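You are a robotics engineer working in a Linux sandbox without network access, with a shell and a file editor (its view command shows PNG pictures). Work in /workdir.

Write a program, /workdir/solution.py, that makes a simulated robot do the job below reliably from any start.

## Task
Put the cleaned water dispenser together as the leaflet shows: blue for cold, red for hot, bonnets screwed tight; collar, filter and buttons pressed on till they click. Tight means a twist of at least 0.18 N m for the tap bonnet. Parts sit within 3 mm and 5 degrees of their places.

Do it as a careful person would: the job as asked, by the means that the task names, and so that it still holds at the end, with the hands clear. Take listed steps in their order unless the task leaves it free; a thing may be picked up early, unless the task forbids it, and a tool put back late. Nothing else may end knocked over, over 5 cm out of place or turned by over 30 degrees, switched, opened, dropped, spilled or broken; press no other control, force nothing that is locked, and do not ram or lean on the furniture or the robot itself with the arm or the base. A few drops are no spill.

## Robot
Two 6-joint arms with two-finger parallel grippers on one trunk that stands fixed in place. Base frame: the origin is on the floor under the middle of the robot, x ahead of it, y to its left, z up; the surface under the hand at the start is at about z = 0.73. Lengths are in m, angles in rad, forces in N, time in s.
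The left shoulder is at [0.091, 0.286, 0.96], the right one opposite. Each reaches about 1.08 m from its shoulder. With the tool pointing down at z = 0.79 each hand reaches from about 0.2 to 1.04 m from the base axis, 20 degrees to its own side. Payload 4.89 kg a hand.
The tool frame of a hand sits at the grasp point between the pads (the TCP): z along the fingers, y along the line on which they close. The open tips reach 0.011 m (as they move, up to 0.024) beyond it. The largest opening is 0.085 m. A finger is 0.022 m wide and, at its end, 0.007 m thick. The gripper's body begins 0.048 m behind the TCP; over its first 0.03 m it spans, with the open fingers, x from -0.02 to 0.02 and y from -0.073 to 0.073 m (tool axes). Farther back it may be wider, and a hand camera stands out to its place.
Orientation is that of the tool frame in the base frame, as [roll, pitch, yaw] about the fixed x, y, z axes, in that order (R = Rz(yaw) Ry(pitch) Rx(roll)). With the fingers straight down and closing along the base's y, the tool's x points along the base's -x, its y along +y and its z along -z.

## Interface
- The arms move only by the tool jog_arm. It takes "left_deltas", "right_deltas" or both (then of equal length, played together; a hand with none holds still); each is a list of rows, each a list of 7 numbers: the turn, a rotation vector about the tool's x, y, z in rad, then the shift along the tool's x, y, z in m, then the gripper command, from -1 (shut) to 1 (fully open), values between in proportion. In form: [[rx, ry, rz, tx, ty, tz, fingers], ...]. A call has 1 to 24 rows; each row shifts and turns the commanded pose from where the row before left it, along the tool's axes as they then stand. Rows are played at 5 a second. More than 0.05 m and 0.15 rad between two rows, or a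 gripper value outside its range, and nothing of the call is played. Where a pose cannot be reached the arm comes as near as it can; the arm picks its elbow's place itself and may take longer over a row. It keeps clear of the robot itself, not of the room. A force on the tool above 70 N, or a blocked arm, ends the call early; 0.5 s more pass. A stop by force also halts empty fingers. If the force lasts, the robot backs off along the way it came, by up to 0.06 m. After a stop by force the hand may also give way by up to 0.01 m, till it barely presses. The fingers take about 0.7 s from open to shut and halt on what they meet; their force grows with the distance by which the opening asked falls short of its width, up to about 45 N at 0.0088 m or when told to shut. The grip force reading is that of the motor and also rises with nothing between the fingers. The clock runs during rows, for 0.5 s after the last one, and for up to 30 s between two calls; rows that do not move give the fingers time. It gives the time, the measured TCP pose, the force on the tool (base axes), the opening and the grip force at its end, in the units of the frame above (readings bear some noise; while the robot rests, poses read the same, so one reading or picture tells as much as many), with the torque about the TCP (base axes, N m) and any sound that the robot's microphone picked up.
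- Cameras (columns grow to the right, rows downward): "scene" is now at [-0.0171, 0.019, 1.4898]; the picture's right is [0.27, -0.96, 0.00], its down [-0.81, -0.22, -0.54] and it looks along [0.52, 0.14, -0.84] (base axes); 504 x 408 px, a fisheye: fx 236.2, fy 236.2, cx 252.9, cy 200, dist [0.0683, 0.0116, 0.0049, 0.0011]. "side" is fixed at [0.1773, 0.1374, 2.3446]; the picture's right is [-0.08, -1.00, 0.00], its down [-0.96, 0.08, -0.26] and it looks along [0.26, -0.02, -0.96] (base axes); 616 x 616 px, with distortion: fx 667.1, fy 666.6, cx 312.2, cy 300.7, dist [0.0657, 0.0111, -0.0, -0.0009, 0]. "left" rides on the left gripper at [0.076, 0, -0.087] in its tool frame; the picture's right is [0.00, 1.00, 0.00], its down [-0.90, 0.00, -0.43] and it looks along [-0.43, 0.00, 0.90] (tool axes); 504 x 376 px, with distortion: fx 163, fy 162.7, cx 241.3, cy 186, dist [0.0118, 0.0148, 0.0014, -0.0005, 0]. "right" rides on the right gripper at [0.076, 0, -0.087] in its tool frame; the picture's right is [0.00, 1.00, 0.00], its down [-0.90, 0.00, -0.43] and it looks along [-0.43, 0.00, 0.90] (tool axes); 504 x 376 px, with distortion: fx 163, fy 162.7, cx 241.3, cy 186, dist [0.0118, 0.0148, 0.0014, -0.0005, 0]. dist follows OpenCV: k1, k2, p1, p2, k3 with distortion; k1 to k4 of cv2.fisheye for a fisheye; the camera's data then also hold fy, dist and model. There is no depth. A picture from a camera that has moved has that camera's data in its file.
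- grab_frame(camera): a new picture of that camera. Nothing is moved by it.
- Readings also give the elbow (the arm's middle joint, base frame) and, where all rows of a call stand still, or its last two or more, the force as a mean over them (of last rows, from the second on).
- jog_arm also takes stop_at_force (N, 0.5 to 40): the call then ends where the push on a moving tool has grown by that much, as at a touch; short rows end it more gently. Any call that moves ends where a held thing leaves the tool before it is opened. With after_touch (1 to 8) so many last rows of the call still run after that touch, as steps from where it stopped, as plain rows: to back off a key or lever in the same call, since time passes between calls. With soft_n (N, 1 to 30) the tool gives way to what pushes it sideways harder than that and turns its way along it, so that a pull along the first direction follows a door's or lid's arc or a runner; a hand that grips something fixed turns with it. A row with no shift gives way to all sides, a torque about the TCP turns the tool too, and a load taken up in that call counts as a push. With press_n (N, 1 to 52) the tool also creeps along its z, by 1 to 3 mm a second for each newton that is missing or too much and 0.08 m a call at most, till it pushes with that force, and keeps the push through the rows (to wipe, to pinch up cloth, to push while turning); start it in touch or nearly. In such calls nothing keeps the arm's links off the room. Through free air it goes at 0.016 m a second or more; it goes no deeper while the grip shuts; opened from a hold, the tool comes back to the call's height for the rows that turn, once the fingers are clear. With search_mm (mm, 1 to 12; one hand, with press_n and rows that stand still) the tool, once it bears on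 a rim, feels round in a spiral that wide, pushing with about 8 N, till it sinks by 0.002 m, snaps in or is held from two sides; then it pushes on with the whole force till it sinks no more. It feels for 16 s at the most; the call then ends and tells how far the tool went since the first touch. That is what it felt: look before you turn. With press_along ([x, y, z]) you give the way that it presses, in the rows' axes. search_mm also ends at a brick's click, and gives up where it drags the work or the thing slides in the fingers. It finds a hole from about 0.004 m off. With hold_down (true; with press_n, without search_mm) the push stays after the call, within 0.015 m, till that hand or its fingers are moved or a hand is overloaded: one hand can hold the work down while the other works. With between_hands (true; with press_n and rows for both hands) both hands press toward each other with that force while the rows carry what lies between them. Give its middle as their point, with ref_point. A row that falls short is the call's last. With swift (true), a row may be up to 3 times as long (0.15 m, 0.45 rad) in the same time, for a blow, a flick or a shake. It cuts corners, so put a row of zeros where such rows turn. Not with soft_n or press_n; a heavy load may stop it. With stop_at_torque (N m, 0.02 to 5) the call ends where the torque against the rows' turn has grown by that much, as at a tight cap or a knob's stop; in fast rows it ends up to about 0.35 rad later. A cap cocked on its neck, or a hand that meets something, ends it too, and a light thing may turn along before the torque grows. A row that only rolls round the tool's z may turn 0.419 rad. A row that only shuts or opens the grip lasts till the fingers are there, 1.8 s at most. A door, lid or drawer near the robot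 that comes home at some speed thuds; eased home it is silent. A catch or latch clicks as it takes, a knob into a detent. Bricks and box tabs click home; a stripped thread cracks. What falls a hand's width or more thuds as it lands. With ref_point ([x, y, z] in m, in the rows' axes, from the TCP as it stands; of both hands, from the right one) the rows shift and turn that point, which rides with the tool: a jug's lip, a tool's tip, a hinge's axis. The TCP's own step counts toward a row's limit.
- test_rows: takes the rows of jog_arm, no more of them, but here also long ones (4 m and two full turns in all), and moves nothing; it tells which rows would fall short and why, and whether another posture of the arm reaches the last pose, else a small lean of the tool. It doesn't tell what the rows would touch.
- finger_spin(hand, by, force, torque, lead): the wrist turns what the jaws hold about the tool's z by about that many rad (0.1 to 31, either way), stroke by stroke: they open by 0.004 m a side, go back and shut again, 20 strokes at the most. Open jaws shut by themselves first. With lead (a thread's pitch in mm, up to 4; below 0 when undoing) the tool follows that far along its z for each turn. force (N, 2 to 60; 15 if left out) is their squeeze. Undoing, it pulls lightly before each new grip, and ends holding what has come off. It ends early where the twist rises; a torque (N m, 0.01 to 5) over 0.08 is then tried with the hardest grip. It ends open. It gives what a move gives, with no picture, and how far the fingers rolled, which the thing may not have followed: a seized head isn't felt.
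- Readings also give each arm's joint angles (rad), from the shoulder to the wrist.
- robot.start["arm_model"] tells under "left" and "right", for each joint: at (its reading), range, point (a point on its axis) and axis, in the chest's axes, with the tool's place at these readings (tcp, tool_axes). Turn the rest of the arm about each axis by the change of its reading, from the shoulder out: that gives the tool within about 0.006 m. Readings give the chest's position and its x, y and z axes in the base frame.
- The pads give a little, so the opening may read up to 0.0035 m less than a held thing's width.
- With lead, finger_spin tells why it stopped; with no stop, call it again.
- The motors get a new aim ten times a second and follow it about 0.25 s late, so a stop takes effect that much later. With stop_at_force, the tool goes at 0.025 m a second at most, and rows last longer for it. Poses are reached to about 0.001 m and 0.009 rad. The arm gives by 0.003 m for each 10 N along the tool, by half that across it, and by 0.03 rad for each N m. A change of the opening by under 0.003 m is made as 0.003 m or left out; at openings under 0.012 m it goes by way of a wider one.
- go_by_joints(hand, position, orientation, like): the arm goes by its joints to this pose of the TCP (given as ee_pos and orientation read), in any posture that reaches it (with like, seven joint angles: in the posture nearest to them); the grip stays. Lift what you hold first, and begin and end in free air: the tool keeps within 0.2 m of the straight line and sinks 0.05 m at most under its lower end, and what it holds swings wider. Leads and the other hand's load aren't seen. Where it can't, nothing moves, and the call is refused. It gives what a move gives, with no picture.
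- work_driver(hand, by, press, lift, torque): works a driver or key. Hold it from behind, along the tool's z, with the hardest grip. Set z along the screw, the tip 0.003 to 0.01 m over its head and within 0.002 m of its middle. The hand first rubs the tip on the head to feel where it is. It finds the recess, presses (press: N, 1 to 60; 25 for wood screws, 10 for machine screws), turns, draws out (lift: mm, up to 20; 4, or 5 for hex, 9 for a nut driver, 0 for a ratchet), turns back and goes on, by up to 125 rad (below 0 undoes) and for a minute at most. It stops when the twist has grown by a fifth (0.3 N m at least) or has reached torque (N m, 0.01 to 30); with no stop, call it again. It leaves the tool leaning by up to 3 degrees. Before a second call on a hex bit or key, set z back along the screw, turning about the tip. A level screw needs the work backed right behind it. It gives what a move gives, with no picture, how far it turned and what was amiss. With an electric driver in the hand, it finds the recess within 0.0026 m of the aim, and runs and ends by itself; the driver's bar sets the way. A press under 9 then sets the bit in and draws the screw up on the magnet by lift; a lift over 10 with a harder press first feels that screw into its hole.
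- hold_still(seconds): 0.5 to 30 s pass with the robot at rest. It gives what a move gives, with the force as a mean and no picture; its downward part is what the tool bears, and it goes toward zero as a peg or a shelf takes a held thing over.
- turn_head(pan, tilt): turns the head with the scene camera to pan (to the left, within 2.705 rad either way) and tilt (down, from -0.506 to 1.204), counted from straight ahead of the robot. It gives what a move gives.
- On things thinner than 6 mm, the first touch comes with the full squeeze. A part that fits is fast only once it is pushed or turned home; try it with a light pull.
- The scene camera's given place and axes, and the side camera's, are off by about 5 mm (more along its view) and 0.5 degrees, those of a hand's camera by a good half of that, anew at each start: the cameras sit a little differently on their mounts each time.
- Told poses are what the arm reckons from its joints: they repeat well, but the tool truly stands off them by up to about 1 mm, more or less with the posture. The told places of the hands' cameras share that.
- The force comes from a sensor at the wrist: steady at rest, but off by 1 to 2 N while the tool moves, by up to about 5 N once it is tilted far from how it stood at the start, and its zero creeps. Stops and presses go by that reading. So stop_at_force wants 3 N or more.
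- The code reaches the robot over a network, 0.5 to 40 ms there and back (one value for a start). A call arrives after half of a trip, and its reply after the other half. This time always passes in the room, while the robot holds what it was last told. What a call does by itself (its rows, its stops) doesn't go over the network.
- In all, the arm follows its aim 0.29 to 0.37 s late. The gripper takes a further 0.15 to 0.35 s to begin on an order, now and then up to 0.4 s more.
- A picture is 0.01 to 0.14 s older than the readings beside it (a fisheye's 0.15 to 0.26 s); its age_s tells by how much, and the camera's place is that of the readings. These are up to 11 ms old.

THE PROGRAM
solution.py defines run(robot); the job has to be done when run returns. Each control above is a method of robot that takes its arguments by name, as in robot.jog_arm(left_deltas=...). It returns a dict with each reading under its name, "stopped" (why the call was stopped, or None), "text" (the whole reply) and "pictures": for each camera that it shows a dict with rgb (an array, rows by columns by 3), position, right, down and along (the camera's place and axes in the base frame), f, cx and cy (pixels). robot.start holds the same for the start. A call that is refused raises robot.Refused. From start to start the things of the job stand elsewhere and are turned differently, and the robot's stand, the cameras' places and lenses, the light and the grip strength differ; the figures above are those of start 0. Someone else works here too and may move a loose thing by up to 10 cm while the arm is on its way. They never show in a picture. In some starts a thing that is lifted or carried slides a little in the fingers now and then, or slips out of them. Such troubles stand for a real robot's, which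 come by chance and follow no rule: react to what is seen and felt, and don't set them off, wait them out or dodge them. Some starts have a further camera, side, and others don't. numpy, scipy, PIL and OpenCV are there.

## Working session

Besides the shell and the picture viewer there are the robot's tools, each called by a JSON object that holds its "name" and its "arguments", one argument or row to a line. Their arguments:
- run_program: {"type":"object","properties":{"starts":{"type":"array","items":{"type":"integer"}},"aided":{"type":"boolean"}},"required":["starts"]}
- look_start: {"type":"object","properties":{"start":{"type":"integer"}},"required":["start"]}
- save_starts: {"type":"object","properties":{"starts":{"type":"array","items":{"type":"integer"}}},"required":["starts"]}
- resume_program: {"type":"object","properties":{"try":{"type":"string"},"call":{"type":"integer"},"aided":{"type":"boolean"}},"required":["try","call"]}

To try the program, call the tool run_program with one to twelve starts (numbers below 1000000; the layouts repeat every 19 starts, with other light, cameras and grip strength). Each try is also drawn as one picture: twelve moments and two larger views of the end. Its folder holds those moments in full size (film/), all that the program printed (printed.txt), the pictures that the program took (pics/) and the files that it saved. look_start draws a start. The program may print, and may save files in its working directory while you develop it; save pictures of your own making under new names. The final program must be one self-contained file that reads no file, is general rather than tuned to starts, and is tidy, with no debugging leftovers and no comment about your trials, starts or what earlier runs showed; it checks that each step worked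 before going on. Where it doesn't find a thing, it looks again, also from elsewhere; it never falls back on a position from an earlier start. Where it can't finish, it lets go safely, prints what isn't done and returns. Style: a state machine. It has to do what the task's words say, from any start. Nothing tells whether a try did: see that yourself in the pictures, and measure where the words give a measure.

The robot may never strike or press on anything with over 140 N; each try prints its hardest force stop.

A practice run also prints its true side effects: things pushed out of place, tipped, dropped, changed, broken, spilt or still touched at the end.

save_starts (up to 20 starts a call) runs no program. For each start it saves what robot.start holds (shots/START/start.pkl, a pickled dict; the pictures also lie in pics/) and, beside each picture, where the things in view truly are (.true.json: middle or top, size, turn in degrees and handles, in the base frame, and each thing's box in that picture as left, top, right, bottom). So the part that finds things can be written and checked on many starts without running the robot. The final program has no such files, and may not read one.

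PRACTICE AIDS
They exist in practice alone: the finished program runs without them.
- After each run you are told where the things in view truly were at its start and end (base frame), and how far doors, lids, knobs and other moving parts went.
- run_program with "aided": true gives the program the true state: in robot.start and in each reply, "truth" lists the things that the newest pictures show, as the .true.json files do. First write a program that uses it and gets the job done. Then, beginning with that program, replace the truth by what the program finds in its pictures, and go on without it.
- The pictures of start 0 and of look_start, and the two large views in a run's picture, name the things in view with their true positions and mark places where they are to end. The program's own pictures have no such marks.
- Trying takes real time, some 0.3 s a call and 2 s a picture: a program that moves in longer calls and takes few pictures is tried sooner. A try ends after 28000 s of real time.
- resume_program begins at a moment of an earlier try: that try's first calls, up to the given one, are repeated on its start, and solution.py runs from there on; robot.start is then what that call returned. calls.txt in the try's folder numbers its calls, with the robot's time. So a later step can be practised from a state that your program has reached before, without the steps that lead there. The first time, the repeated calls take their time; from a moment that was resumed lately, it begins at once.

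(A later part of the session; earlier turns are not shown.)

```bash
cd /workdir; cat src/f1_view.py src/f2_sight.py
```

```text
# ------------------------------------------------------------------------------------------------
# Pictures
# ------------------------------------------------------------------------------------------------

def sample(image, pixels):
    """The image at these pixels (columns, rows), interpolated; zero outside."""
    flat = np.asarray(pixels, np.float32).reshape(-1, 2)
    padded = np.resize(flat, (len(flat) // 1024 + 1, 1024, 2))
    values = cv2.remap(image, padded, None, cv2.INTER_LINEAR).reshape(-1, *image.shape[2:])
    return values[:len(flat)].reshape(pixels.shape[:-1] + image.shape[2:])


def tones(rgb):
    """The logarithms of red over green, of green over blue, and of red."""
    red, green, blue = np.moveaxis(np.log(rgb + 6), -1, 0)
    return np.stack([red - green, green - blue, red], -1)


def commonest(shown, guess):
    """Of the tones shown, the one that is most common near the guess."""
    for _ in range(4):
        alike = shown[np.all(np.abs(shown - guess) < (0.09, 0.12, 1.0), -1)]
        guess = np.median(alike, 0) if len(alike) > 500 else guess
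    return guess


def paint_hull(image, pixels):
    hull = cv2.convexHull(np.round(np.clip(pixels, -4000, 4000) * 16).astype(np.int32))
    cv2.fillConvexPoly(image, hull, 1, cv2.LINE_8, 4)


class View:
    """A picture of a hand camera.

    `mount` corrects the camera's told place, in the tool's axes: a shift, and a turn about the TCP.
    `wood` is about the tone in which this camera shows the table.
    """

    def __init__(self, picture, tool, opening, mount, wood):
        axes = np.array([picture["right"], picture["down"], picture["along"]]).T
        self.told = tool.inverse() @ Frame(picture["position"], Rotation.from_matrix(axes).as_matrix())
        self.tool, self.opening, self.mount, self.wood = tool, opening, mount, wood
        self.focal = np.array([picture["f"], picture.get("fy", picture["f"])])
        self.centre = np.array([picture["cx"], picture["cy"]])
        self.distortion = np.r_[picture.get("dist", []), np.zeros(5)][:5]
        self.rgb = picture["rgb"].astype(np.float32)
        self.clear = self.free = self.unhidden()

    @property
    def camera(self):
        return self.tool @ Frame(self.mount[:3], turn(self.mount[3:])) @ self.told

    def project(self, points):
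        """Pixels of the points; those that the lens cannot see come out far off the picture."""
        local = self.camera.inner(points)
        depth = np.maximum(local[..., 2], np.hypot(local[..., 0], local[..., 1]) / 2.5 + 1e-9)
        x, y = local[..., 0] / depth, local[..., 1] / depth
        k1, k2, p1, p2, k3 = self.distortion
        r = x * x + y * y
        gain = 1 + r * (k1 + r * (k2 + r * k3))
        bent = np.stack([x * gain + 2 * p1 * x * y + p2 * (r + 2 * x * x),
                         y * gain + 2 * p2 * x * y + p1 * (r + 2 * y * y)], -1)
        return bent * self.focal + self.centre

    def on_level(self, pixels, z):
        """The points at height z that show at these pixels."""
        plain = cv2.undistortPoints(((pixels - self.centre) / self.focal)[:, None], np.eye(3), self.distortion)
        rays = np.c_[plain[:, 0], np.ones(len(pixels))] @ self.camera.axes.T
        return self.camera.origin + rays * (z - self.camera.origin[2]) / np.minimum(rays[:, 2:], -0.01)

    def shows(self, layer, points):
        return sample(self.layers[layer] * self.clear, self.project(points))

    def layers(self):
        """Images from 0 to 1: the brightness, and how surely each pixel is wood or has a part's colour."""
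        soft = cv2.GaussianBlur(self.rgb, (0, 0), 0.7)
        shown = tones(soft)
        warm, yellow, light = np.moveaxis(shown - commonest(shown[self.clear > 0][::4], self.wood), -1, 0)

        def ramp(values, start, end):
            return np.clip((values - start) / (end - start), 0, 1).astype(np.float32)

        cool = -(warm + yellow)
        layers = {"bright": soft[..., 2] / 255, "lit": soft[..., 0] / 255, "red": ramp(warm - 0.3 * yellow, 0.1, 0.6),
                  "green": ramp(yellow - warm, 0.15, 0.55) * ramp(yellow, -0.3, -0.15)}
        layers["blue"] = ramp(cool, 0.3, 0.95) * (1 - layers["green"])
        plain = 1 - np.maximum(layers["red"], layers["green"])
        brown = plain * ramp(cool, 0.42, 0.1) * ramp(layers["bright"], 0.96, 0.88)
        neutral = plain * ramp(cool, 0.95, 0.7)
        layers["wood"] = brown * ramp(light, -1.9, -1.4)
        layers["grey"] = (1 - brown) * neutral
        layers["dark"] = (1 - brown * ramp(light, -0.95, -0.45)) * neutral * ramp(light, -0.1, -0.35)
        return layers

    def unhidden(self):
        """1 where the picture shows something other than the hand itself."""
        hidden = np.zeros(self.rgb.shape[:2], np.uint8)
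        ball = np.vstack([np.eye(3), -np.eye(3), (np.indices((2, 2, 2)).reshape(3, -1).T * 2 - 1) / np.sqrt(3)])
        for *centre, radius, _ in hand_spheres(round(self.opening, 3))[:-11]:
            paint_hull(hidden, self.project(self.tool.outer(centre + ball * (radius + 0.002))))
        hidden = np.maximum.accumulate(hidden, axis=0)
        hidden[:2] = hidden[:, :2] = hidden[:, -2:] = 1
        return (1 - hidden).astype(np.float32)


# ------------------------------------------------------------------------------------------------
# Fitting shapes to pictures
# ------------------------------------------------------------------------------------------------

def outside(view, frame, solids, pixels):
    """About how many pixels each of these lies outside the outline of the solids; negative within."""
    distance = np.full(len(pixels), 1e3)
    for solid in solids:
        ring = cv2.convexHull(view.project(frame.outer(solid.corners)).astype(np.float32))[:, 0]
        normals = (np.roll(ring, -1, axis=0) - ring)[:, ::-1] * (1, -1)
        normals /= length(normals)[:, None] + 1e-9
        distance = np.minimum(distance, (pixels @ normals.T - np.sum(ring * normals, 1)).max(1))
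    return distance


def outline(view, frame, solid, spacing=3.0):
    """Points (in the frame) along the solid's outline in the view, and the outward directions in the picture."""
    pixels = view.project(frame.outer(solid.corners)).astype(np.float32)
    ring = cv2.convexHull(pixels, returnPoints=False).ravel()
    ring = np.r_[ring, ring[0]]
    sides = np.diff(pixels[ring], axis=0)
    run = np.r_[0, np.cumsum(length(sides))]
    at = np.linspace(0, run[-1], int(np.clip(run[-1] / spacing, 12, 160)), endpoint=False)
    side = np.minimum(np.searchsorted(run, at, side="right"), len(sides)) - 1
    points = np.stack([np.interp(at, run, values) for values in solid.corners[ring].T], -1)
    return points, sides[side, ::-1] * (1, -1) / (length(sides[side])[:, None] + 1e-9)


def find_edges(image, pixels, outward, reach):
    """How far outward from each pixel the image falls most steeply, and whether it clearly does."""
    steps = np.arange(-reach - 1, reach + 1.01, 0.5)
    profile = sample(image, pixels[:, None] + steps[:, None] * outward[:, None])
    fall, steps = profile[:, :-2] - profile[:, 2:], steps[1:-1]
    peak = (fall[:, 1:-1] >= fall[:, :-2]) & (fall[:, 1:-1] >= fall[:, 2:])
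    best = (peak * fall[:, 1:-1] * np.exp(-0.5 * (steps[1:-1] / reach) ** 2)).argmax(1) + 1
    before, top, after = (fall[np.arange(len(fall)), best + k] for k in (-1, 0, 1))
    offset = steps[best] + 0.25 * (before - after) / np.minimum(before - 2 * top + after, -1e-6)
    return offset, (top > 0.025) & (top >= np.maximum(before, after))


def fit_outlines(views, marks, place, spread, reaches, visible, bleed=1e-6):
    """Moves a thing till its outlines lie on the edges in the views.

    A mark is a solid, an image layer, and +1 or -1 as the layer is higher or lower inside. `place` gives the thing's
    frame for a vector of corrections, of which `spread` tells the likely sizes. All edges may lie about `bleed` pixels
    too far in or out. Returns the frame, the number of outline points in sight, and the share of them on an edge.
    """
    spread = np.r_[spread, bleed]
    x, expected, close = np.zeros(len(spread)), 0, 0
    for reach in reaches:
        frame, seen, expected = place(x), [], 0
        for view in views:
            for solid, layer, sign in marks:
                points, outward = outline(view, frame, solid)
                pixels = view.project(frame.outer(points))
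                keep = np.minimum(*(sample(view.clear, pixels + k * outward) for k in (-reach - 1, reach + 1))) > 0.99
                keep[keep] = visible(view, frame, points[keep], solid)
                if keep.any():
                    offset, found = find_edges(view.layers[layer], pixels[keep], sign * outward[keep], reach)
                    edge = pixels[keep] + sign * offset[:, None] * outward[keep]
                    seen.append((view, points[keep][found], edge[found], outward[keep][found]))
                    expected += keep.sum()
        groups = [(view, *(np.vstack(column) for column in zip(*(rest for v, *rest in seen if v is view))))
                  for view in dict.fromkeys(view for view, *_ in seen)]

        def misses(x):
            frame = place(x)
            return np.concatenate([np.sum((view.project(frame.outer(points)) - edge) * outward, 1) + x[-1]
                                   for view, points, edge, outward in groups] + [np.zeros(0)])

        for _ in range(3):
            miss = misses(x)
            slopes = np.stack([misses(x + step) - miss for step in np.diag(spread) / 100], -1) * 100
            weights = 1 / (1 + (miss / max(0.4, reach / 4)) ** 2)
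            x = x - spread * np.linalg.solve((slopes.T * weights) @ slopes + np.eye(len(x)),
                                             (slopes.T * weights) @ miss + x / spread)
        close = np.sum(np.abs(misses(x)) < 1.0)
    return place(x), expected, close / max(expected, 1)


# ------------------------------------------------------------------------------------------------
# Finding the things
# ------------------------------------------------------------------------------------------------

def disc(z, radius, x=0.0, y=0.0):
    return Solid(z, z, radius, x=x, y=y)


def circle(radius, z, count):
    angle = np.arange(count) * 2 * PI / count
    return np.c_[radius * np.cos(angle), radius * np.sin(angle), np.full(count, z)]


DISPENSER_MARKS = [(Solid(BODY.z1, BODY.z1, BODY.radius, BODY.dx, BODY.dy), "bright", 1),
                   (disc(BODY.z1, TANK.radius, TANK.x), "bright", -1), (LEDGE, "bright", 1),
                   *((disc(TAP_TOP, radius, TAP_X, y), "bright", sign)
                     for y in (COLD_Y, HOT_Y) for radius, sign in ((.0133, 1), (.0096, -1)))]
BAFFLE_HOLES = ((24, .0385, .034), (12, .023, .034))  # for each ring: the number of holes, its radius and its height
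LEAST_SCORE = 0.2


class Sight:
    """Keeps the world up to date from pictures of the hand cameras."""

    def __init__(self, world):
        self.world = world
        self.mounts = {"left": np.zeros(6), "right": np.zeros(6)}
        self.woods = {"left": np.zeros(3), "right": np.zeros(3)}

    def find_wood(self, views):
        """Most of what lies at the table's height is wood, and the rest is cooler; that tells each camera's colours."""
        plane = np.mgrid[.4:.9:.01, -.55:.55:.01, 0:1].reshape(3, -1).T + self.world.table * UP
        for wood in self.woods.values():
            shown = [tones(sample(view.rgb, pixels))[sample(view.clear, pixels) > 0.99]
                     for view in views if view.wood is wood for pixels in [view.project(plane)]]
            if not shown:
                raise Trouble("a camera has not seen the table")
            wood[:] = commonest(np.vstack(shown), np.quantile(np.vstack(shown), 0.7, axis=0))

    def find_dispenser(self, views):
        """Looks for the white top with its dark tank, and then for the side that has the taps."""
        world, cell = self.world, 0.005
        plane = np.moveaxis(np.mgrid[0.1:1.2:cell, -0.8:0.8:cell, 0:1], 0, -1)[:, :, 0] + (world.table + BODY.z1) * UP
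        level = (sum(view.shows("bright", plane) for view in views)
                 / np.maximum(sum(sample(view.clear, view.project(plane)) for view in views), 0.1))
        patch = np.moveaxis(np.mgrid[-24:25, -24:25, 0:1], 0, -1).reshape(-1, 3) * cell + 0.2 * UP
        matches = []
        for yaw in np.arange(30) * PI / 60:
            local = patch @ turn_z(yaw)
            top = (BODY.distance(local) < 0) & (TANK.distance(local) > 0)
            fit = cv2.matchTemplate(level, top.reshape(49, 49).astype(np.float32), cv2.TM_CCOEFF)
            row, column = np.unravel_index(fit.argmax(), fit.shape)
            matches.append((fit.max(), *plane[row + 24, column + 24, :2], yaw))
        _, x, y, yaw = max(matches)
        middles = [(solid.x, solid.y, (solid.z0 + solid.z1) / 2) for solid in FITTINGS]
        world.dispenser = min((Frame.level(x, y, world.table, yaw + quarter * PI / 2) for quarter in range(4)),
                              key=lambda frame: sum(view.shows("wood", frame.outer(middles)).sum() for view in views))

    def in_sight(self, view, frame, points, _):
        """Whether the camera looks down on each of the points, with nothing in between."""
        eye, points = view.camera.origin, frame.outer(points)
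        return self.world.in_line_of_sight(eye, points) & (eye[2] - points[:, 2] > 0.25 * length(eye - points))

    def fingers_offset(self, view):
        """How far from their true place, in the tool's axes, the view shows the open fingertips."""
        bare, tip = copy.copy(view), tip_depth(view.opening)
        bare.clear = np.ones_like(view.clear)
        pads = [(Solid(tip - .03, tip, 0, .0095, .003, -.0022, side * (view.opening / 2 + .0039)), "lit", -1)
                for side in (-1, 1)]

        def in_sight(_view, _frame, points, _solid):
            inner_edge = (np.abs(points[:, 1]) < view.opening / 2 + .002) & (points[:, 2] > tip - .028)
            return inner_edge | (points[:, 2] > tip - 1e-5)

        frame, _, _ = fit_outlines([bare], pads, lambda x: view.tool @ Frame.level(*x[:3]), np.full(3, 0.004),
                                   (8, 5, 3, 2, 2), in_sight)
        return view.tool.inner(frame.origin)

    def calibrate(self, views):
        """The fingertips tell how each camera is shifted on its hand, and the dispenser how it is turned."""
        for mount in self.mounts.values():
            offsets = [self.fingers_offset(view) for view in views if view.mount is mount]
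            mount[:3] -= np.median(offsets or [np.zeros(3)], axis=0)
        start = self.world.dispenser

        def place(x):
            self.mounts["left"][3:], self.mounts["right"][3:] = x[3:6], x[6:9]
            return start @ Frame.level(x[0], x[1], 0, x[2])

        spread = np.r_[0.003, 0.003, 0.015, np.full(6, 0.002)]
        self.world.dispenser, _, share = fit_outlines(views, DISPENSER_MARKS, place, spread,
                                                      (10, 7, 5, 3, 2, 1.5, 1.5), self.in_sight)
< truncated lines 281-350 >
...w, frame, points, solid):
            pixels = view.project(frame.outer(points))
            others = [other for other in part.kind.solids if other is not solid]
            in_own_shadow = (part.colour == "dark") & (frame.outer(points)[:, 2] < self.world.table + 0.001)
            return (outside(view, frame, others, pixels) > 1) & (sample(view.free, pixels) > 0.99) & ~in_own_shadow

        marks = [(solid, part.colour, 1) for solid in part.kind.solids]
        spread = np.array([0.005, 0.005, 0.3 if part.has_heading else 1e-6])
        part = Part(part.kind, part.colour, *fit_outlines(views, marks, place, spread, reaches, in_sight, bleed=0.5))
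        part.score = part.share * self.contrast(views, part)[0]
        return part

    def follow(self, view, part, doubt=False):
        """Corrects the part's place, and if in `doubt` the way that it rests; tells whether it is still about there."""
        self.mask(view, [other for other in self.world.loose if other is not part])
        shapes = (GRILLE, GRILLE_TOP) if part.kind is GRILLE else (part.kind,)  # its sides may be lost in shadow
        found = max((self.fit_part([view], replace(part, kind=kind), (8, 4, 2, 2)) for kind in shapes),
                    key=lambda fit: fit.share)
        for pixels in self.spots(view, part.colour) if doubt else ():
            if length(pixels - view.project(part.middle)).min() < 8:
                for guess in self.guesses(view, part.kind, part.colour, pixels):
                    rival = self.fit_part([view], guess, (4, 3, 2, 2))
                    DEBUG("rival", round(np.degrees(rival.frame.tilt)), round(rival.score, 2), round(found.score, 2)) if rival.score > found.score - 0.05 and abs(np.sin(rival.frame.tilt) - np.sin(found.frame.tilt)) > .1 else None
                    if rival.score > found.score + 0.1:
                        found, part.foot_known = rival, False
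        DEBUG("follow", part.kind.name, (found.middle - part.middle) * 1e3, found.edges, round(found.share, 2), part=found)
        if found.edges < 10:
            return not self.gone(view, part)
        there = found.share > (0.3 if part.kind is SPRING else 0.45)
        part.frame = found.frame if there else part.frame
        return there

    def socket_depth(self, view, part, z):
        """How much darker the end face at the height z is within the socket's rim than round it."""
        rings = np.array([circle(part.kind.socket + beyond, z, 12) for beyond in (-0.0022, 0.0022)])
        shifts = np.moveaxis(np.mgrid[-2:3, -2:3, 0:1], 0, -1).reshape(-1, 1, 1, 3) * 0.0006
        light = np.log(sample(view.rgb, view.project(part.frame.outer(rings + shifts))).sum(-1) + 20)
        return (light[:, 1] - light[:, 0]).mean(1).max()

    def find_foot(self, view, part):
        """Where an end of the part faces the camera, tells by the socket whether that is its foot."""
        eye = view.camera.origin - part.middle
        facing = eye @ part.frame.axes[:, 2] / length(eye)
        if part.kind.socket and abs(facing) > 0.5 and not (part.foot_known and part.has_heading):
            depth = self.socket_depth(view, part, part.kind.height * (facing > 0))
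            DEBUG("socket", round(facing, 2), round(depth, 2))
            if (depth > 0.2) == (facing > 0):
                part.swap_ends()
            part.foot_known = True

    def shown(self, view, points):
        in_picture = sample(view.clear, view.project(points)) > 0.99
        return in_picture & self.world.in_line_of_sight(view.camera.origin, points)

    def seated(self, view, step, slack=0.0):
        """Whether the view shows the step's part on its seat; None if it does not show enough of that place."""
        seat = self.world.seat(step)
        tests = {BAFFLE: self.holes_in_place, SPRING: self.coils_in_place, GRILLE: self.grille_in_place,
                 PAN: functools.partial(self.pan_in_place, slack=slack)}
        if step.kind in tests:
            return tests[step.kind](view, seat)
        points = seat.outer(np.vstack([circle(0.7 * solid.radius, solid.z1, 16) for solid in step.kind.solids]))
        points = points[self.shown(view, points)]
        DEBUG("seated", len(points), round(float(view.shows(step.colour, points).mean()), 2) if len(points) else None)
        return bool(np.quantile(view.shows(step.colour, points), 0.8) > 0.5) if len(points) >= 4 else None

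    def holes_in_place(self, view, seat):
        """The baffle sits if its holes show as an even ripple along the rings where they belong."""
        shifts = np.mgrid[-2:3, -2:3, 0:1].reshape(3, -1).T[:, None] * 0.001
        match, ripples = 0.0, []
        for count, radius, height in BAFFLE_HOLES:
            ring = seat.outer(circle(radius, height, 8 * count))
            mouth = seat.inner(view.on_level(view.project(ring), self.world.table + BODY.z1))
            shown = self.shown(view, ring) & (length(mouth[:, :2]) < TANK.radius - 0.003)
            shown = ndimage.minimum_filter1d(shown, 9, mode="wrap")
            light = np.log(sample(view.layers["bright"], view.project(ring + shifts)) + 0.02)
            ripples.append((light - ndimage.uniform_filter1d(light, 8, mode="wrap"))[:, shown])
            match += np.abs(ripples[-1] @ np.exp(0.25j * PI * np.flatnonzero(shown)))
        ripple = np.hstack(ripples)
        DEBUG("holes", ripple.shape[1], round(np.max(match / (length(ripple) * np.sqrt(ripple.shape[1] / 2) + 1e-9)), 2))
        points = ripple.shape[1]
        return bool(np.any(match > 0.75 * length(ripple) * np.sqrt(points / 2))) if points >= 50 else None

    def coils_in_place(self, view, seat):
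        """A tap's mouth is dark, unless a spring shines in it."""
        height = self.world.table + TAP_TOP - seat.origin[2]
        rings = seat.outer([circle(radius, height, 24) for radius in (.005, .006, .007, .0115)])
        if self.shown(view, rings[-1]).mean() < 0.75:
            return None
        pale = sample(view.rgb.min(-1), view.project(rings))
        DEBUG("coils", round(float(pale[:-1].mean() / np.median(pale[-1])), 2))
        return bool(pale[:-1].mean() > 0.3 * np.median(pale[-1]))

    def fit_plate(self, view, seat, solid, sign):
        return fit_outlines([view], [(solid, "bright", sign)], lambda x: seat @ Frame.level(x[0], x[1], 0, x[2]),
                            np.array([0.001, 0.001, 0.01]), (3, 2, 1.5), self.in_sight, bleed=0.3)

    def pan_in_place(self, view, seat, slack):
        """The pan sits if its outline shows at the height of the seat, and close to it."""
        frame, expected, share = self.fit_plate(view, seat, PAN.solids[0], -1)
        DEBUG("seated", seat.inner(frame.origin) * 1e3, expected, round(share, 2))
        near = np.all(np.abs(seat.inner(frame.origin)[:2]) < (0.002 + slack, 0.004))
        return bool(near and share > 0.8) if expected >= 40 else None

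    def grille_in_place(self, view, seat):
        """The grille sits if its outline shows at the height of the seat, with the pan's dark rim all round it."""
        top = GRILLE_TOP.solids[0]
        frame, expected, share = self.fit_plate(view, seat, top, 1)
        points, outward = outline(view, frame, top)
        if expected < 0.7 * len(points):
            return None
        pixels = view.project(frame.outer(points))[:, None] + np.arange(-3, 3.1, 0.5)[:, None] * outward[:, None]
        light = sample(view.layers["lit"], pixels[self.shown(view, frame.outer(points))])
        rim = ndimage.median_filter(light[:, 6:].min(1) / (light[:, :6].max(1) + 1e-6), 7, mode="wrap")
        DEBUG("seated", seat.inner(frame.origin) * 1e3, expected, len(points), round(share, 2), round(float(rim.max()), 2))
        return bool(length(seat.inner(frame.origin)) < 0.006 and share > 0.93 and rim.max() < 0.68)

    def gone(self, view, part):
        """Whether the view shows bare wood where the part should be."""
        core = part.frame.outer([(0, 0, (solid.z0 + solid.z1) / 2) for solid in part.kind.solids])
        ring = view.project(core)[:, None] + 2.0 * np.array([(0, 0), (1, 0), (-1, 0), (0, 1), (0, -1)])
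        near = length(view.camera.origin - part.middle) < 0.4
        return near and sample((view.layers["wood"] - view.layers[part.colour]) * view.clear, ring).min() > 0.9

    def spots(self, view, colour):
        """The pixels of each patch of this colour that has wood round it."""
        labels, _ = ndimage.label(view.layers[colour] * view.free > 0.4)
        for label, box in enumerate(ndimage.find_objects(labels), 1):
            box = tuple(slice(max(side.start - 4, 0), side.stop + 4) for side in box)
            if np.sum(labels[box] == label) >= 8:
                spot = ndimage.binary_fill_holes(labels[box] == label)
                ring = np.abs(ndimage.distance_transform_edt(~spot) - 2.75) < 1.25
                if np.sum((view.layers["wood"][box] * view.free[box])[ring]) > 0.4 * ring.sum():
                    yield np.argwhere(spot)[::spot.sum() // 400 + 1, ::-1] + (box[1].start, box[0].start)

    def guesses(self, view, kind, colour, pixels):
        """Parts of this kind, upright or fallen over, that might account for a patch of colour."""
        def size(pixels):
            return 2 * cv2.minEnclosingCircle(pixels.astype(np.float32))[1] + 1

        table, corners = self.world.table, np.vstack([solid.corners for solid in kind.solids])
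        for tilt in np.radians([0, *kind.tilts]):
            middle = Part(kind, colour, kind.resting(0, 0, table, 0, tilt)).middle
            points = view.on_level(pixels, middle[2])[:, :2]
            longest = np.linalg.eigh(np.cov(points.T))[1][:, 1]
            yaw = np.arctan2(longest[1], longest[0]) + PI / 2 * kind.oblong
            centre = cv2.minEnclosingCircle(points.astype(np.float32))[0]
            spins = np.arange(1 if tilt == 0 else 4 if len(kind.solids) == 1 else 8) * PI / 4
            parts = [Part(kind, colour, kind.resting(*centre, table, yaw + spin, tilt)) for spin in spins]
            parts = [part for part in parts
                     if 0.65 < size(pixels) / size(view.project(part.frame.outer(corners))) < 1.4]
            for part in parts:
                part.score = self.contrast([view], part)[0]
            yield from sorted(parts, key=lambda part: part.score)[-1:]

    def find_parts(self, views):
        """Looks for the parts that are missing, beside those that are known."""
        world = self.world
        wanted = world.missing()
        for view in views:
            self.mask(view, world.loose)
        guesses = [part for view in views for colour in {colour for _, colour in wanted}
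                   for pixels in self.spots(view, colour) for kind in {kind for kind, its in wanted if its == colour}
                   for part in self.guesses(view, kind, colour, pixels)]
        tried, found = [], []
        for part in sorted(guesses, key=lambda part: -part.score):
            alike = [other for other in tried + found if (other.kind, other.colour) == (part.kind, part.colour)
                     and length(other.middle - part.middle) < 0.008
                     and other.frame.axes[:, 2] @ part.frame.axes[:, 2] > 0.8]
            if part.score > LEAST_SCORE and not alike:
                best = sorted(views, key=lambda view: -self.contrast([view], part)[1])[:6]
                tried.append(part)
                found.append(self.fit_part(best, part, (4, 3, 2)))
        for part in sorted(found, key=lambda part: -part.score * (1.25 if part.frame.tilt < 0.1 else 1.0)):
            apart = world.from_things(part_spheres(part.kind, part.frame)[:, :3], horizon=0.01).min() > 0.001
            sure = part.score > LEAST_SCORE * (2 if part.kind is BONNET else 1)
            if sure and apart and (part.kind, part.colour) in wanted:
                wanted.remove((part.kind, part.colour))
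                world.loose.append(part)

    def find_clutter(self, views):
        """Space through which wood is seen is empty. What remains, and stands on the table, is clutter."""
        world, clutter = self.world, self.world.clutter
        taken = clutter.low.copy()
        for view in views:
            wood = cv2.erode(view.layers["wood"] * view.clear, np.ones((3, 3)))
            taken[taken] = sample(wood, view.project(clutter.cells[taken])) < 0.7
        labels, _ = ndimage.label(ndimage.binary_opening(~taken[..., 0], iterations=2))
        if not labels.any():
            raise Trouble("the table is not in sight")
        bare = labels == np.bincount(labels[labels > 0]).argmax()
        tabletop = np.zeros(labels.shape, np.uint8)
        paint_hull(tabletop, cv2.boxPoints(cv2.minAreaRect(np.argwhere(bare)[:, ::-1].astype(np.float32))))
        taken[taken] = world.from_things(clutter.cells[taken], horizon=0.02) > 0.012
        feet = taken[..., 0] & ndimage.binary_erosion(tabletop, iterations=2)
        feet[feet] = world.from_things(clutter.cells[..., 2, :][feet], horizon=0.02) > 0.012
        labels, count = ndimage.label(ndimage.binary_opening(feet, np.ones((2, 2))))
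        stands = np.zeros(labels.shape, np.uint8)
        for label in range(1, count + 1):
            paint_hull(stands, np.argwhere(labels == label)[:, ::-1])
        taken &= ndimage.binary_dilation(stands, iterations=2)[..., None]
        solid = np.logical_and.accumulate(taken, axis=2)
        floating = taken & ~solid
        surely_bare = ndimage.binary_erosion(bare, iterations=2)
        solid[floating] = self.hides_wood(views, clutter.cells[floating], surely_bare) >= 2
        clutter.fill(ndimage.binary_dilation(solid, np.ones((3, 3, 3)), iterations=3, mask=taken), tabletop)
        across = clutter.cells[..., 0, 1][tabletop > 0]
        world.sides = (min(across.min(), -0.6), max(across.max(), 0.6))

    def hides_wood(self, views, points, bare):
        """For each of the points, in how many of the views it lies in front of the bare table."""
        world, count = self.world, np.zeros(len(points), int)
        for view in views:
            eye = view.camera.origin
            ground = eye + (points - eye) * (eye[2] - world.table) / np.maximum(eye[2] - points[:, 2:], 1e-3)
            cells = (ground - world.clutter.corner)[:, 1::-1] / Clutter.CELL
            beside = sample(self.beside_dispenser(view), view.project(points))
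            count += sample(bare.astype(np.float32), cells) * beside > 0.99
        return count

    def unseen(self, views):
        """Points of the largest patch of the table that the dispenser has hidden from all the views."""
        clutter = self.world.clutter
        hidden = clutter.field[..., 0] < 0
        for view in views:
            points = clutter.cells[..., 0, :][hidden]
            hidden[hidden] = (sample(self.beside_dispenser(view), view.project(points)) < 0.99)
        labels, _ = ndimage.label(hidden)
        return clutter.cells[..., 0, :][hidden & (labels == np.bincount(labels[hidden], minlength=1).argmax())]
```

```bash
cd /workdir; cat dev/mk.sh dev/keep.sh dev/build.py dev/t_inj.py dev/ed.py; ls dev; du -sh runs/* | sort -h | tail -8; du -sh * | sort -h | tail
```

```text
#!/bin/bash
# mk.sh [injection table]
cd /workdir
if [ -n "$1" ]; then python - "$1" <<'P'
import sys; open('tmp/inj.py','w').write(open('dev/t_inj.py').read().replace('@FLIP@',sys.argv[1]))
P
python dev/build.py dev/t_dbg.py tmp/inj.py; else python dev/build.py dev/t_dbg.py; fi
python -c "import ast;ast.parse(open('solution.py').read())"
#!/bin/bash
# keep.sh RUN : copies the logs, drops the tool's duplicate pictures
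cd /workdir; for d in runs/$1_*; do cp $d/log.txt logs/$(basename $d).txt; rm -rf $d/pics; done; du -sh runs; date
import glob,sys
parts=sorted(glob.glob('/workdir/src/*.py'))
src=''.join(open(f).read() for f in parts)
extra=''.join(open(f).read() for f in sys.argv[1:])
open('/workdir/solution.py','w').write(src+('\n\n'+extra if extra else ''))
open('/workdir/dev/sol.py','w').write(src)

# ---- practice only: provoke falls to exercise the recovery
_rng=np.random.default_rng(int(_time.time()*1000)%2**31); INJ=dict(done=set(),blind=False)
FLIP=[]; DROP=[]; TAB=@FLIP@
_run2=run
def run(robot):
    b=[t['centre'] for t in robot.start['truth'] if 'baffle' in t['name']]
    for xy,(f,d) in TAB.items():
        if b and length(np.array(b[0][:2])-xy)<.004: FLIP[:]=f; DROP[:]=d
    log('INJ',FLIP,DROP); _run2(robot)
_choose=Assembly.choose
def choose(self):
    lab=self.step.label
    if lab in FLIP and lab not in INJ['done']:
        INJ['done'].add(lab); INJ['blind']=True; log('INJ flip',lab)
        for p in self.world.loose:
            if p.kind is self.step.kind and p.colour==self.step.colour: p.swap_ends()
    if INJ['blind'] and self.part and self.part.kind is self.step.kind and self.plan.spot and self.plan.spot.tilt<.1 and self.part.frame.tilt<.1:
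        INJ['blind']=False; log('INJ flipped')
        for p in self.world.loose:
            if p.kind is self.step.kind and p.frame.tilt>3: p.swap_ends(); p.frame.origin[0]+=0
    return _choose(self)
Assembly.choose=choose
_ff=Sight.find_foot
def find_foot(self,view,part):
    if not INJ['blind']: _ff(self,view,part)
Sight.find_foot=find_foot
_carry=Assembly.carry
def carry(self):
    lab=self.step.label
    if lab in DROP and lab not in INJ['done']:
        INJ['done'].add(lab); h=self.hand; p=h.pose; p[4]+=_rng.choice([-1,1])*_rng.uniform(.1,.6)*(abs(p[4])<.5); p[2]+=_rng.uniform(0,.04)
        self.go(h,p); log('INJ drop',lab,'from',round(self.carried.frame.origin[2]-.73,3)); w=h.width; h.open(min(w+.012,.085)); h.play(h.still(5)); h.shut(); raise Slip('dropped on purpose')
    return _carry(self)
Assembly.carry=carry
def sub(f,a,b):
    f='/workdir/src/'+f if '/' not in f else f
    s=open(f).read(); assert s.count(a)==1,(f,a,s.count(a)); open(f,'w').write(s.replace(a,b))
def between(f,a,b,new):
    f='/workdir/src/'+f if '/' not in f else f
    s=open(f).read(); assert s.count(a)==1,(f,a,s.count(a)); i=s.index(a); j=s.index(b,i+1) if b else len(s); open(f,'w').write(s[:i]+new+s[j:])
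acc.py
ba0.py
bias.py
build.py
ds.py
ed.py
final.py
keep.sh
lay.py
lg.sh
m1.py
m10.py
m11.py
m12.py
m13.py
m14.py
m15.py
m16.py
m2.py
m3.py
m4.py
m5.py
m6.py
m7.py
m8.py
m9.py
mc.py
mc2.py
mk.sh
mont.py
offline.py
pl.py
pm.py
reg.py
sol.py
st.py
t_collect.py
t_dbg.py
t_inj.py
t_lib.py
t_pan.py
t_plates.py
t_rec.py
t_res.py
t_resume.py
t_truth.py
unused.py
vis0.py
vlib.py
x_lib.py
26M	runs/039_start199
26M	runs/040_start203
28M	runs/039_start210
29M	runs/038_start118
30M	runs/039_start203
33M	runs/027_start175
33M	runs/039_start202
39M	runs/039_start207
112K	solution.py
128K	src
320K	dev
620K	logs
944K	bak
1.3M	start0
1.8M	keep118
24M	tmp
135M	shots
661M	runs
```

```bash
cd /workdir; sed -n 88,170p src/f2_sight.py; cat dev/t_dbg.py; cat dev/vlib.py; rm -rf runs/039_start199/pics runs/039_start20[237]/pics runs/039_start210/pics; du -sh runs
```

```text
        def place(x):
            self.mounts["left"][3:], self.mounts["right"][3:] = x[3:6], x[6:9]
            return start @ Frame.level(x[0], x[1], 0, x[2])

        spread = np.r_[0.003, 0.003, 0.015, np.full(6, 0.002)]
        self.world.dispenser, _, share = fit_outlines(views, DISPENSER_MARKS, place, spread,
                                                      (10, 7, 5, 3, 2, 1.5, 1.5), self.in_sight)
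        DEBUG("calibrated", round(share, 2))
        return share > 0.5

    def follow_dispenser(self, views, held=None):
        """Corrects the dispenser's place, by more if a little does not do; tells whether it is still about there."""
        start = self.world.dispenser

        def in_sight(view, frame, points, solid):
            seen = self.in_sight(view, frame, points, solid)
            if held:
                seen &= outside(view, held.frame, held.kind.solids, view.project(frame.outer(points))) > 4
            return seen

        def fit(spread, reaches):
            return fit_outlines(views, DISPENSER_MARKS, lambda x: start @ Frame.level(x[0], x[1], 0, x[2]),
                                np.array([1, 1, 5]) * spread, reaches, in_sight)

        frame, expected, share = fit(0.0003, (4, 2, 1.5))
        if expected >= 60 and share < 0.7:
            wide = fit(0.003, (14, 10, 7, 5, 3, 2, 1.5))
            frame, expected, share = wide if wide[2] > max(share + 0.15, 0.6) else (frame, expected, share)
        DEBUG("dispenser", start.inner(frame.origin) * 1e3, round(np.degrees(wrap(frame.yaw - start.yaw)), 2), expected, round(share, 2))
        if expected >= 60 and share > 0.5:
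            self.world.dispenser = frame
        return expected < 60 or share > 0.35

    def beside_dispenser(self, view):
        """1 where the picture shows neither the hand nor the dispenser."""
        if "beside" not in view.layers:
            hidden = np.zeros(view.clear.shape, np.uint8)
            for solid in (BODY, *FITTINGS):
                corners = self.world.dispenser.outer(solid.corners)
                paint_hull(hidden, view.project(np.linspace(corners[:32], corners[32:], 4).reshape(-1, 3)))
            view.layers["beside"] = view.clear * (1 - cv2.dilate(hidden, np.ones((3, 3))))
        return view.layers["beside"]

    def mask(self, view, parts):
        """Sets which pixels are `free` for a part that is looked for: those beside the dispenser and these parts."""
        hidden = np.zeros(view.clear.shape, np.uint8)
        for part in parts:
            for solid in part.kind.solids:
                paint_hull(hidden, view.project(part.frame.outer(solid.corners)))
        view.free = self.beside_dispenser(view) * (1 - cv2.dilate(hidden, np.ones((3, 3))))

    def contrast(self, views, part):
        """How much more of its colour there is within the part's outline than round it, and the weight of the views."""
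        total = weights = 0.0
        for view in views:
            corners = view.project(part.frame.outer(np.vstack([solid.corners for solid in part.kind.solids])))
            pixels = np.linspace(corners.min(0) - 5, corners.max(0) + 5, 36)
            pixels = np.stack(np.meshgrid(*pixels.T), -1).reshape(-1, 2)
            clear = sample(view.free, pixels) > 0.99
            if clear.mean() < 0.2:
                continue
            distance = outside(view, part.frame, part.kind.solids, pixels)
            inner, ring = clear & (distance < 0), clear & (distance > 1) & (distance < 4)
            if inner.any() and ring.any():
                colour = sample(view.layers[part.colour], pixels)
                weight = sample(view.layers["wood"], pixels[ring]).mean() ** 4
                weight *= (inner.sum() / np.sum(distance < 0) * 0.5 / length(view.camera.origin - part.middle)) ** 2
                total, weights = total + weight * (colour[inner].mean() - colour[ring].mean()), weights + weight
        return total / (weights + 0.05), weights

    def fit_part(self, views, part, reaches):
        """The part, shifted and turned on the table till its outline fits the views."""
        def place(x):
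            about_middle = Frame(part.frame.origin - part.middle, part.frame.axes)
            return Frame.level(*(part.middle + (x[0], x[1], 0)), x[2]) @ about_middle

        def in_sight(view, frame, points, solid):
            pixels = view.project(frame.outer(points))
            others = [other for other in part.kind.solids if other is not solid]
            in_own_shadow = (part.colour == "dark") & (frame.outer(points)[:, 2] < self.world.table + 0.001)
            return (outside(view, frame, others, pixels) > 1) & (sample(view.free, pixels) > 0.99) & ~in_own_shadow

        marks = [(solid, part.colour, 1) for solid in part.kind.solids]
import pickle, time as _time
np.set_printoptions(precision=1,suppress=True,linewidth=170)
_p=print; _log=open('log.txt','w'); G=dict(truth=None,n=0,state='',job=None,t0=_time.process_time())
def print(*a):
    _p(*a,file=_log,flush=True); _p(*a)
def log(*a): _p(*a,file=_log,flush=True)
def _picture(self):
    r=self.link.robot.grab_frame(camera=self.side); p=r['pictures'][self.side]; G['truth']=r.get('truth'); G['n']+=1; job=G['job']
    if G['state']!='debug' or G.get('save'):
        pickle.dump({'pic':dict(p,rgb=cv2.imencode('.jpg',p['rgb'][...,::-1],[cv2.IMWRITE_JPEG_QUALITY,97,cv2.IMWRITE_JPEG_SAMPLING_FACTOR,cv2.IMWRITE_JPEG_SAMPLING_FACTOR_444])[1]),'truth':G['truth'],'mounts':job.sight.mounts,'woods':job.sight.woods,'dispenser':job.world.dispenser and (job.world.dispenser.origin,job.world.dispenser.axes),
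                 'held':job.held and (job.held.origin,job.held.axes),'fitted':len(job.world.fitted),'loose':[(q.kind.name,q.colour,q.frame.origin,q.frame.axes) for q in job.world.loose],
                 'read':{k:v for k,v in self.link.reply.items() if k not in('pictures','truth','arm_model')}},open(f"{G['n']:03d}_{G.get('save') or G['state']}_{job.step.kind.name}.pkl",'wb'))
    return p
Hand.picture=_picture
def _near(kind,at):
    c=[t for t in G['truth'] or () if t['name'].split()[-1]==kind.name]
    return min(c,key=lambda t:length(np.array(t['centre'])-at)) if c else None
def _dtruth():
    for t in G['truth'] or ():
        if 'dispenser' in t['name']:
            a=np.radians(t['yaw'])-PI/2; c=t['centre']; return Frame.level(c[0]-.045*np.cos(a),c[1]-.045*np.sin(a),0.73,a)
def _peek(job,save=None):
    st=G['state']; G['state']='debug'; G['save']=save; job.hand.picture(); G['state']=st; G['save']=None
def _dump(job,tag):
    w=job.world; F=lambda f:f and (f.origin,f.axes)
    pickle.dump(dict(field=np.packbits(w.clutter.field<0),tabletop=w.clutter.tabletop.astype(np.float16),sides=w.sides,dispenser=F(w.dispenser),fitted=len(w.fitted),loose=[(q.kind.name,q.colour,*F(q.frame)) for q in w.loose],
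       poses={s:h.pose for s,h in job.hands.items()},held=F(job.held),start={k:job.link.robot.start[k] for k in('arm_model','chest position')}),open(f"world_{G['n']:03d}_{tag}.pk",'wb'))
def DEBUG(tag,*a,job=None,part=None):
    job=G['job']=job or G['job']; aided='truth' in job.link.robot.start
    if tag=='state':
        last,G['state']=G['state'],a[0]; t=round(job.link.reply['time'])
        if last=='search':
            _dump(job,'search'); D=_dtruth()
            log('SEARCHED t',t,'views',len(job.views),'parts',len(job.world.loose),'D err',D and D.inner(job.world.dispenser.origin)*1e3,[f'{q.kind.name[:3]}{round(np.degrees(q.frame.tilt)) or ""} {q.score:.2f}' for q in job.world.loose],{s:m*1e3 for s,m in job.sight.mounts.items()},[w*100 for w in job.sight.woods.values()])
        if a[0]=='inspect': pl=job.plan; log(job.step.label,'t',t,'cpu',round(_time.process_time()-G['t0']),pl.side,'cost',round(pl.cost,1),'lean',round(np.degrees(pl.pick[4])),round(np.degrees(pl.place[4])),f'SPOT {job.part.kind.name} {job.part.middle[:2]*100} tilt {np.degrees(job.part.frame.tilt):.0f} -> {pl.spot.origin[:2]*100} tilt {np.degrees(pl.spot.tilt):.0f} w {pl.grasp.width*1e3:.0f}' if pl.spot else '')
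        if a[0]=='choose' and last=='set_down' and job.carries in(2,5): _dump(job,'choose')
        if a[0]=='recover': _dump(job,'recover'); log('   in',last,'call',G['calls'],'pic',G['n'],'at t',t,'D',job.world.dispenser and job.world.dispenser.inner(job.hand.pose[:3])*1e3,'w',job.hand.width,job.link.sounds[-1:])
    elif tag=='follow':
        t=_near(part.kind,part.middle)
        log('   follow',*a[1:],'err',t and (part.middle-t['centre'])@job.hand.frame.axes*1e3,t and t['tilt'] or '')
    elif tag in('held','aligned'):
        if aided:
            _peek(job,tag); c=job.carried; t=_near(c.kind,c.middle); D=_dtruth()
            if t: log('  ',tag,'true-believed (tool)',(t['centre']-c.middle)@job.hand.frame.axes*1e3,'tilt',t['tilt'],'true off seat (D)',(D.inner(t['centre'])-job.step.seat-job.step.short)[:2]*1e3 if D and tag=='aligned' else '')
    elif tag=='done':
        if aided:
            _peek(job,tag); k=job.step.kind; at=job.world.seat(job.step).origin+k.height/2*UP; t=_near(k,at); D=_dtruth()
            log('   DONE',t and D and (D.inner(t['centre'])-job.step.seat-k.height/2*UP)*1e3,'tilt',t and t['tilt'],job.link.sounds[job.quiet:])
    elif tag=='peek':
        if aided:
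            _peek(job); S=job.world.seat(STEPS[0] if STEPS[0].kind is PAN else STEPS[11]); g=_near(GRILLE,S.origin); p=_near(PAN,S.origin)
            if g and p: log('      grille-pan',(np.array(g['centre'])-p['centre']-(0,0,.014))@S.axes*1e3*(1,job.near_end,1),'tilt',g['tilt'],'yaw',(g['yaw']-p['yaw']+90)%180-90,'pan-seat',S.inner(p['centre'])[:2]*1e3*(1,job.near_end))
    elif tag=='no route':
        _dump(job,'noroute'); log('   no route',a[0],a[1]*1e3,a[2]*1e3)
    else: log('  ',tag,*a)
_call=Link.call; _T0=_time.time()
class Watchdog(BaseException): pass
def _guarded(self,control,**k):
    G['calls']=G.get('calls',0)+1
    if G['calls']>1800 or G.get('n',0)>500: raise Watchdog('too long')
    return _call(self,control,**k)
Link.call=_guarded
_run=run
def run(robot):
    try: _run(robot)
    except Watchdog: print('WATCHDOG')
from sol import *
import pickle,glob,os,time,sys
from mont import mont
from lay import truth
np.set_printoptions(precision=2,suppress=True,linewidth=170)
_W={}
def woods(f):
    d=os.path.dirname(f)
    if d not in _W:
        S=Sight(World(.73,None)); _W[d]=S.woods; S.find_wood([load_view(g,S.mounts) for g in sorted(glob.glob(d+'/*_survey_*.pkl'))[:12]])
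    return _W[d]
def load_view(f,mounts):
    d=pickle.load(open(f,'rb')); p=d['pic']; r=d['read']; p['rgb']=cv2.imdecode(p['rgb'],1)[...,::-1]
    side=min(('left','right'),key=lambda h:length(np.array(r[h+'_ee_pos'])-p['position']))
    tool=Frame(r[side+'_ee_pos'],Rotation.from_euler('xyz',r[side+'_orientation']).as_matrix())
    v=View(p,tool,r[side+'_gripper_width'],mounts[side],woods(f)[side]); v.side=side; v.truth=d.get('truth'); v.name=os.path.basename(f)[:-4]; v.tool=tool; v.read=r
    return v
def load_run(d,pat='*'):
    mounts={h:np.zeros(6) for h in ('left','right')}
    return [load_view(f,mounts) for f in sorted(glob.glob(f'/workdir/runs/{d}/{pat}.pkl'))],mounts
def bgr(v): return v.rgb[...,::-1].astype(np.uint8).copy()
def outline(im,mask,col):
    c,_=cv2.findContours((mask>0.5).astype(np.uint8),cv2.RETR_LIST,cv2.CHAIN_APPROX_NONE); cv2.drawContours(im,c,-1,col,1); return im
def show(ims,cols,scale=1.0): mont(ims,'/workdir/tmp/a.png',cols,scale)
KN={k.name:k for k in (BAFFLE,COLLAR,FILTER,VALVE,SPRING,BONNET,BUTTON,PAN,GRILLE)}
def load2(f):
    """view, world, sight as they were in the run"""
    d=pickle.load(open(f,'rb')); v=load_view(f,d['mounts']); w=World(.73,None); w.dispenser=d['dispenser'] and Frame(*d['dispenser']); w.fitted=list(STEPS[:d['fitted']])
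    w.loose=[Part(KN[n],c,Frame(o,a)) for n,c,o,a in d['loose']]; v.held=d['held'] and Frame(*d['held']); v.step=STEPS[min(d['fitted'],12)]
    S=Sight(w); S.mounts=d['mounts']; return v,w,S
def tnear(v,kind,at):
    c=[t for t in v.truth or () if t['name'].split()[-1]==kind.name]
    return min(c,key=lambda t:length(np.array(t['centre'])-at)) if c else None
def target(v,w):
    return min([p for p in w.loose if p.kind is v.step.kind and p.colour==v.step.colour],key=lambda p:length(p.middle-v.tool.origin))
def crop(v,at,r,size=250,layer=None,solids=(),gamma=1.0,text=None):
    c=v.project(np.asarray(at,float)); im=bgr(v) if layer is None else cv2.cvtColor((v.layers[layer]*255).astype(np.uint8),cv2.COLOR_GRAY2BGR)
    k=size/(2*r); M=np.array([[k,0,size/2-k*c[0]],[0,k,size/2-k*c[1]]]); im=cv2.warpAffine(im,M,(size,size),flags=cv2.INTER_CUBIC)
    if gamma!=1: im=(255*(im/255.)**gamma).astype(np.uint8)
    for frame,sos,col in solids:
        for so in sos: cv2.polylines(im,[cv2.convexHull(np.round((v.project(frame.outer(so.corners))@M[:,:2]+M[:,2])*4).astype(np.int32))],True,col,1,cv2.LINE_AA,2)
    if text: cv2.putText(im,text,(3,13),0,.42,(0,255,0))
    return im
def load_world(f):
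    d=pickle.load(open(f,'rb')); C=Clutter(.73); C.fill(np.unpackbits(d['field'])[:np.prod(C.SHAPE)].reshape(C.SHAPE)>0,d['tabletop']>0); F=lambda x:x and Frame(*x)
    w=World(.73,C,F(d['dispenser']),[Part(KN[n],c,Frame(o,a)) for n,c,o,a in d['loose']],list(STEPS[:d['fitted']]),d['sides'])
    P=Planner(w,{s:ArmModel(d['start']['arm_model'][s],d['start']['chest position']) for s in PARKING},PARKING); return w,P,d
528M	runs
```

```bash
cd /workdir; cat dev/t_res.py; ls runs | tail -22; tail -30 logs/040_start203.txt; ls runs/040_start203 | grep world; ls runs/039_start207 | head -20; cat runs/039_start207/printed.txt
```

```text
# ---- practice only: interrupt screwing and pressing once, to exercise resume
_done=set()
_tw=Assembly.twist
def twist(self,axis):
    if self.step.label=='cold bonnet' and self.turned>7 and 'b' not in _done: _done.add('b'); raise Trouble('interrupted on purpose')
    return _tw(self,axis)
Assembly.twist=twist
_pr=Assembly.press
def press(self):
    if self.step.label in('hot button','collar') and self.step.label not in _done: _done.add(self.step.label); self.let_go(0.0); raise Trouble('interrupted on purpose')
    return _pr(self)
Assembly.press=press
030_start187
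038_start118
039_start199
039_start200
039_start201
039_start202
039_start203
039_start204
039_start205
039_start206
039_start207
039_start208
039_start209
039_start210
040_start199
040_start202
040_start203
040_start207
040_start210
041_start202
042_start202
043_start202
hot button: it slipped out of the fingers
   in carry call 615 pic 160 at t 1718 D [-35.1 172.8 306.9] w 0.0 ['heard: thud']
   dispenser [ 0.3 -0.4  0. ] 0.03 894 0.76
SEARCHED t 1784 views 12 parts 3 D err None ['pan 0.87', 'gri 0.71', 'but 0.33'] {'left': array([-0.7,  2.8, -0.8,  3.5,  3.2, -5.6]), 'right': array([-0.5,  2.3, -4.8, -3.2, -1. , -4.1])} [array([ 17.9,  26.5, 498. ]), array([ 20.1,  27.8, 503.9])]
hot button: no way to take the part
   in choose call 636 pic 172 at t 1784 D [-306.1 -160.8  390.1] w 0.0853 ['heard: thud']
   dispenser [-0.1 -0.1  0. ] 0.03 848 0.73
SEARCHED t 1854 views 12 parts 3 D err None ['pan 0.87', 'gri 0.76', 'but 0.35'] {'left': array([-0.7,  2.8, -0.8,  3.5,  3.2, -5.6]), 'right': array([-0.5,  2.3, -4.8, -3.2, -1. , -4.1])} [array([ 17.9,  26.5, 498. ]), array([ 20.1,  27.8, 503.9])]
hot button: no way to take the part
   in choose call 655 pic 184 at t 1854 D [-376.6   79.4  389.6] w 0.0853 ['heard: thud']
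   dispenser [-0.  -0.4  0. ] -0.01 826 0.7
SEARCHED t 1921 views 12 parts 3 D err None ['pan 0.88', 'gri 0.74', 'but 0.33'] {'left': array([-0.7,  2.8, -0.8,  3.5,  3.2, -5.6]), 'right': array([-0.5,  2.3, -4.8, -3.2, -1. , -4.1])} [array([ 17.9,  26.5, 498. ]), array([ 20.1,  27.8, 503.9])]
hot button: no way to take the part
   in choose call 675 pic 196 at t 1921 D [-336.3 -231.5  390.7] w 0.0853 ['heard: thud']
   dispenser [ 0.1 -0.1  0. ] 0.02 903 0.77
SEARCHED t 1988 views 12 parts 3 D err [1.9 0.5 0. ] ['pan 0.86', 'gri 0.70', 'but 0.38'] {'left': array([-0.7,  2.8, -0.8,  3.5,  3.2, -5.6]), 'right': array([-0.5,  2.3, -4.8, -3.2, -1. , -4.1])} [array([ 17.9,  26.5, 498. ]), array([ 20.1,  27.8, 503.9])]
hot button: no way to take the part
   in choose call 695 pic 208 at t 1988 D [-306.9   60.   389.6] w 0.0853 ['heard: thud']
   dispenser [-0. -0.  0.] 0.01 845 0.75
SEARCHED t 2060 views 12 parts 3 D err None ['pan 0.88', 'gri 0.81', 'but 0.38'] {'left': array([-0.7,  2.8, -0.8,  3.5,  3.2, -5.6]), 'right': array([-0.5,  2.3, -4.8, -3.2, -1. , -4.1])} [array([ 17.9,  26.5, 498. ]), array([ 20.1,  27.8, 503.9])]
hot button: no way to take the part
   in choose call 714 pic 220 at t 2060 D [-377.1 -178.6  390.1] w 0.0853 ['heard: thud']
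   dispenser [-0.2 -0.3  0. ] 0.01 821 0.72
SEARCHED t 2127 views 12 parts 3 D err None ['pan 0.89', 'gri 0.75', 'but 0.42'] {'left': array([-0.7,  2.8, -0.8,  3.5,  3.2, -5.6]), 'right': array([-0.5,  2.3, -4.8, -3.2, -1. , -4.1])} [array([ 17.9,  26.5, 498. ]), array([ 20.1,  27.8, 503.9])]
hot button: no way to take the part
   in choose call 734 pic 232 at t 2127 D [-337.   129.3  390.9] w 0.0853 ['heard: thud']
   dispenser [0.2 0.  0. ] 0.01 909 0.79
SEARCHED t 2193 views 12 parts 3 D err None ['pan 0.86', 'gri 0.73', 'but 0.35'] {'left': array([-0.7,  2.8, -0.8,  3.5,  3.2, -5.6]), 'right': array([-0.5,  2.3, -4.8, -3.2, -1. , -4.1])} [array([ 17.9,  26.5, 498. ]), array([ 20.1,  27.8, 503.9])]
hot button: no way to take the part
Not done: hot button, drip pan, grille
world_018_search.pk
world_050_recover.pk
world_062_search.pk
world_065_recover.pk
world_077_search.pk
world_120_recover.pk
world_132_search.pk
world_142_recover.pk
world_154_search.pk
world_157_choose.pk
world_160_recover.pk
world_172_recover.pk
world_172_search.pk
world_184_recover.pk
world_184_search.pk
world_196_recover.pk
world_196_search.pk
world_208_recover.pk
world_208_search.pk
world_220_recover.pk
world_220_search.pk
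world_232_recover.pk
world_232_search.pk
world_244_search.pk
calls.txt
film
film.png
printed.txt
solution.py
cold valve: it slipped out of the fingers
cold valve: no way to take the part
cold valve: no way to take the part
cold valve: no way to take the part
cold valve: no way to take the part
cold valve: no way to take the part
cold valve: no way to take the part
cold valve: no way to take the part
cold valve: no way to take the part
Not done: cold valve, hot valve, cold spring, hot spring, cold bonnet, hot bonnet, cold button, hot button, drip pan, grille
```

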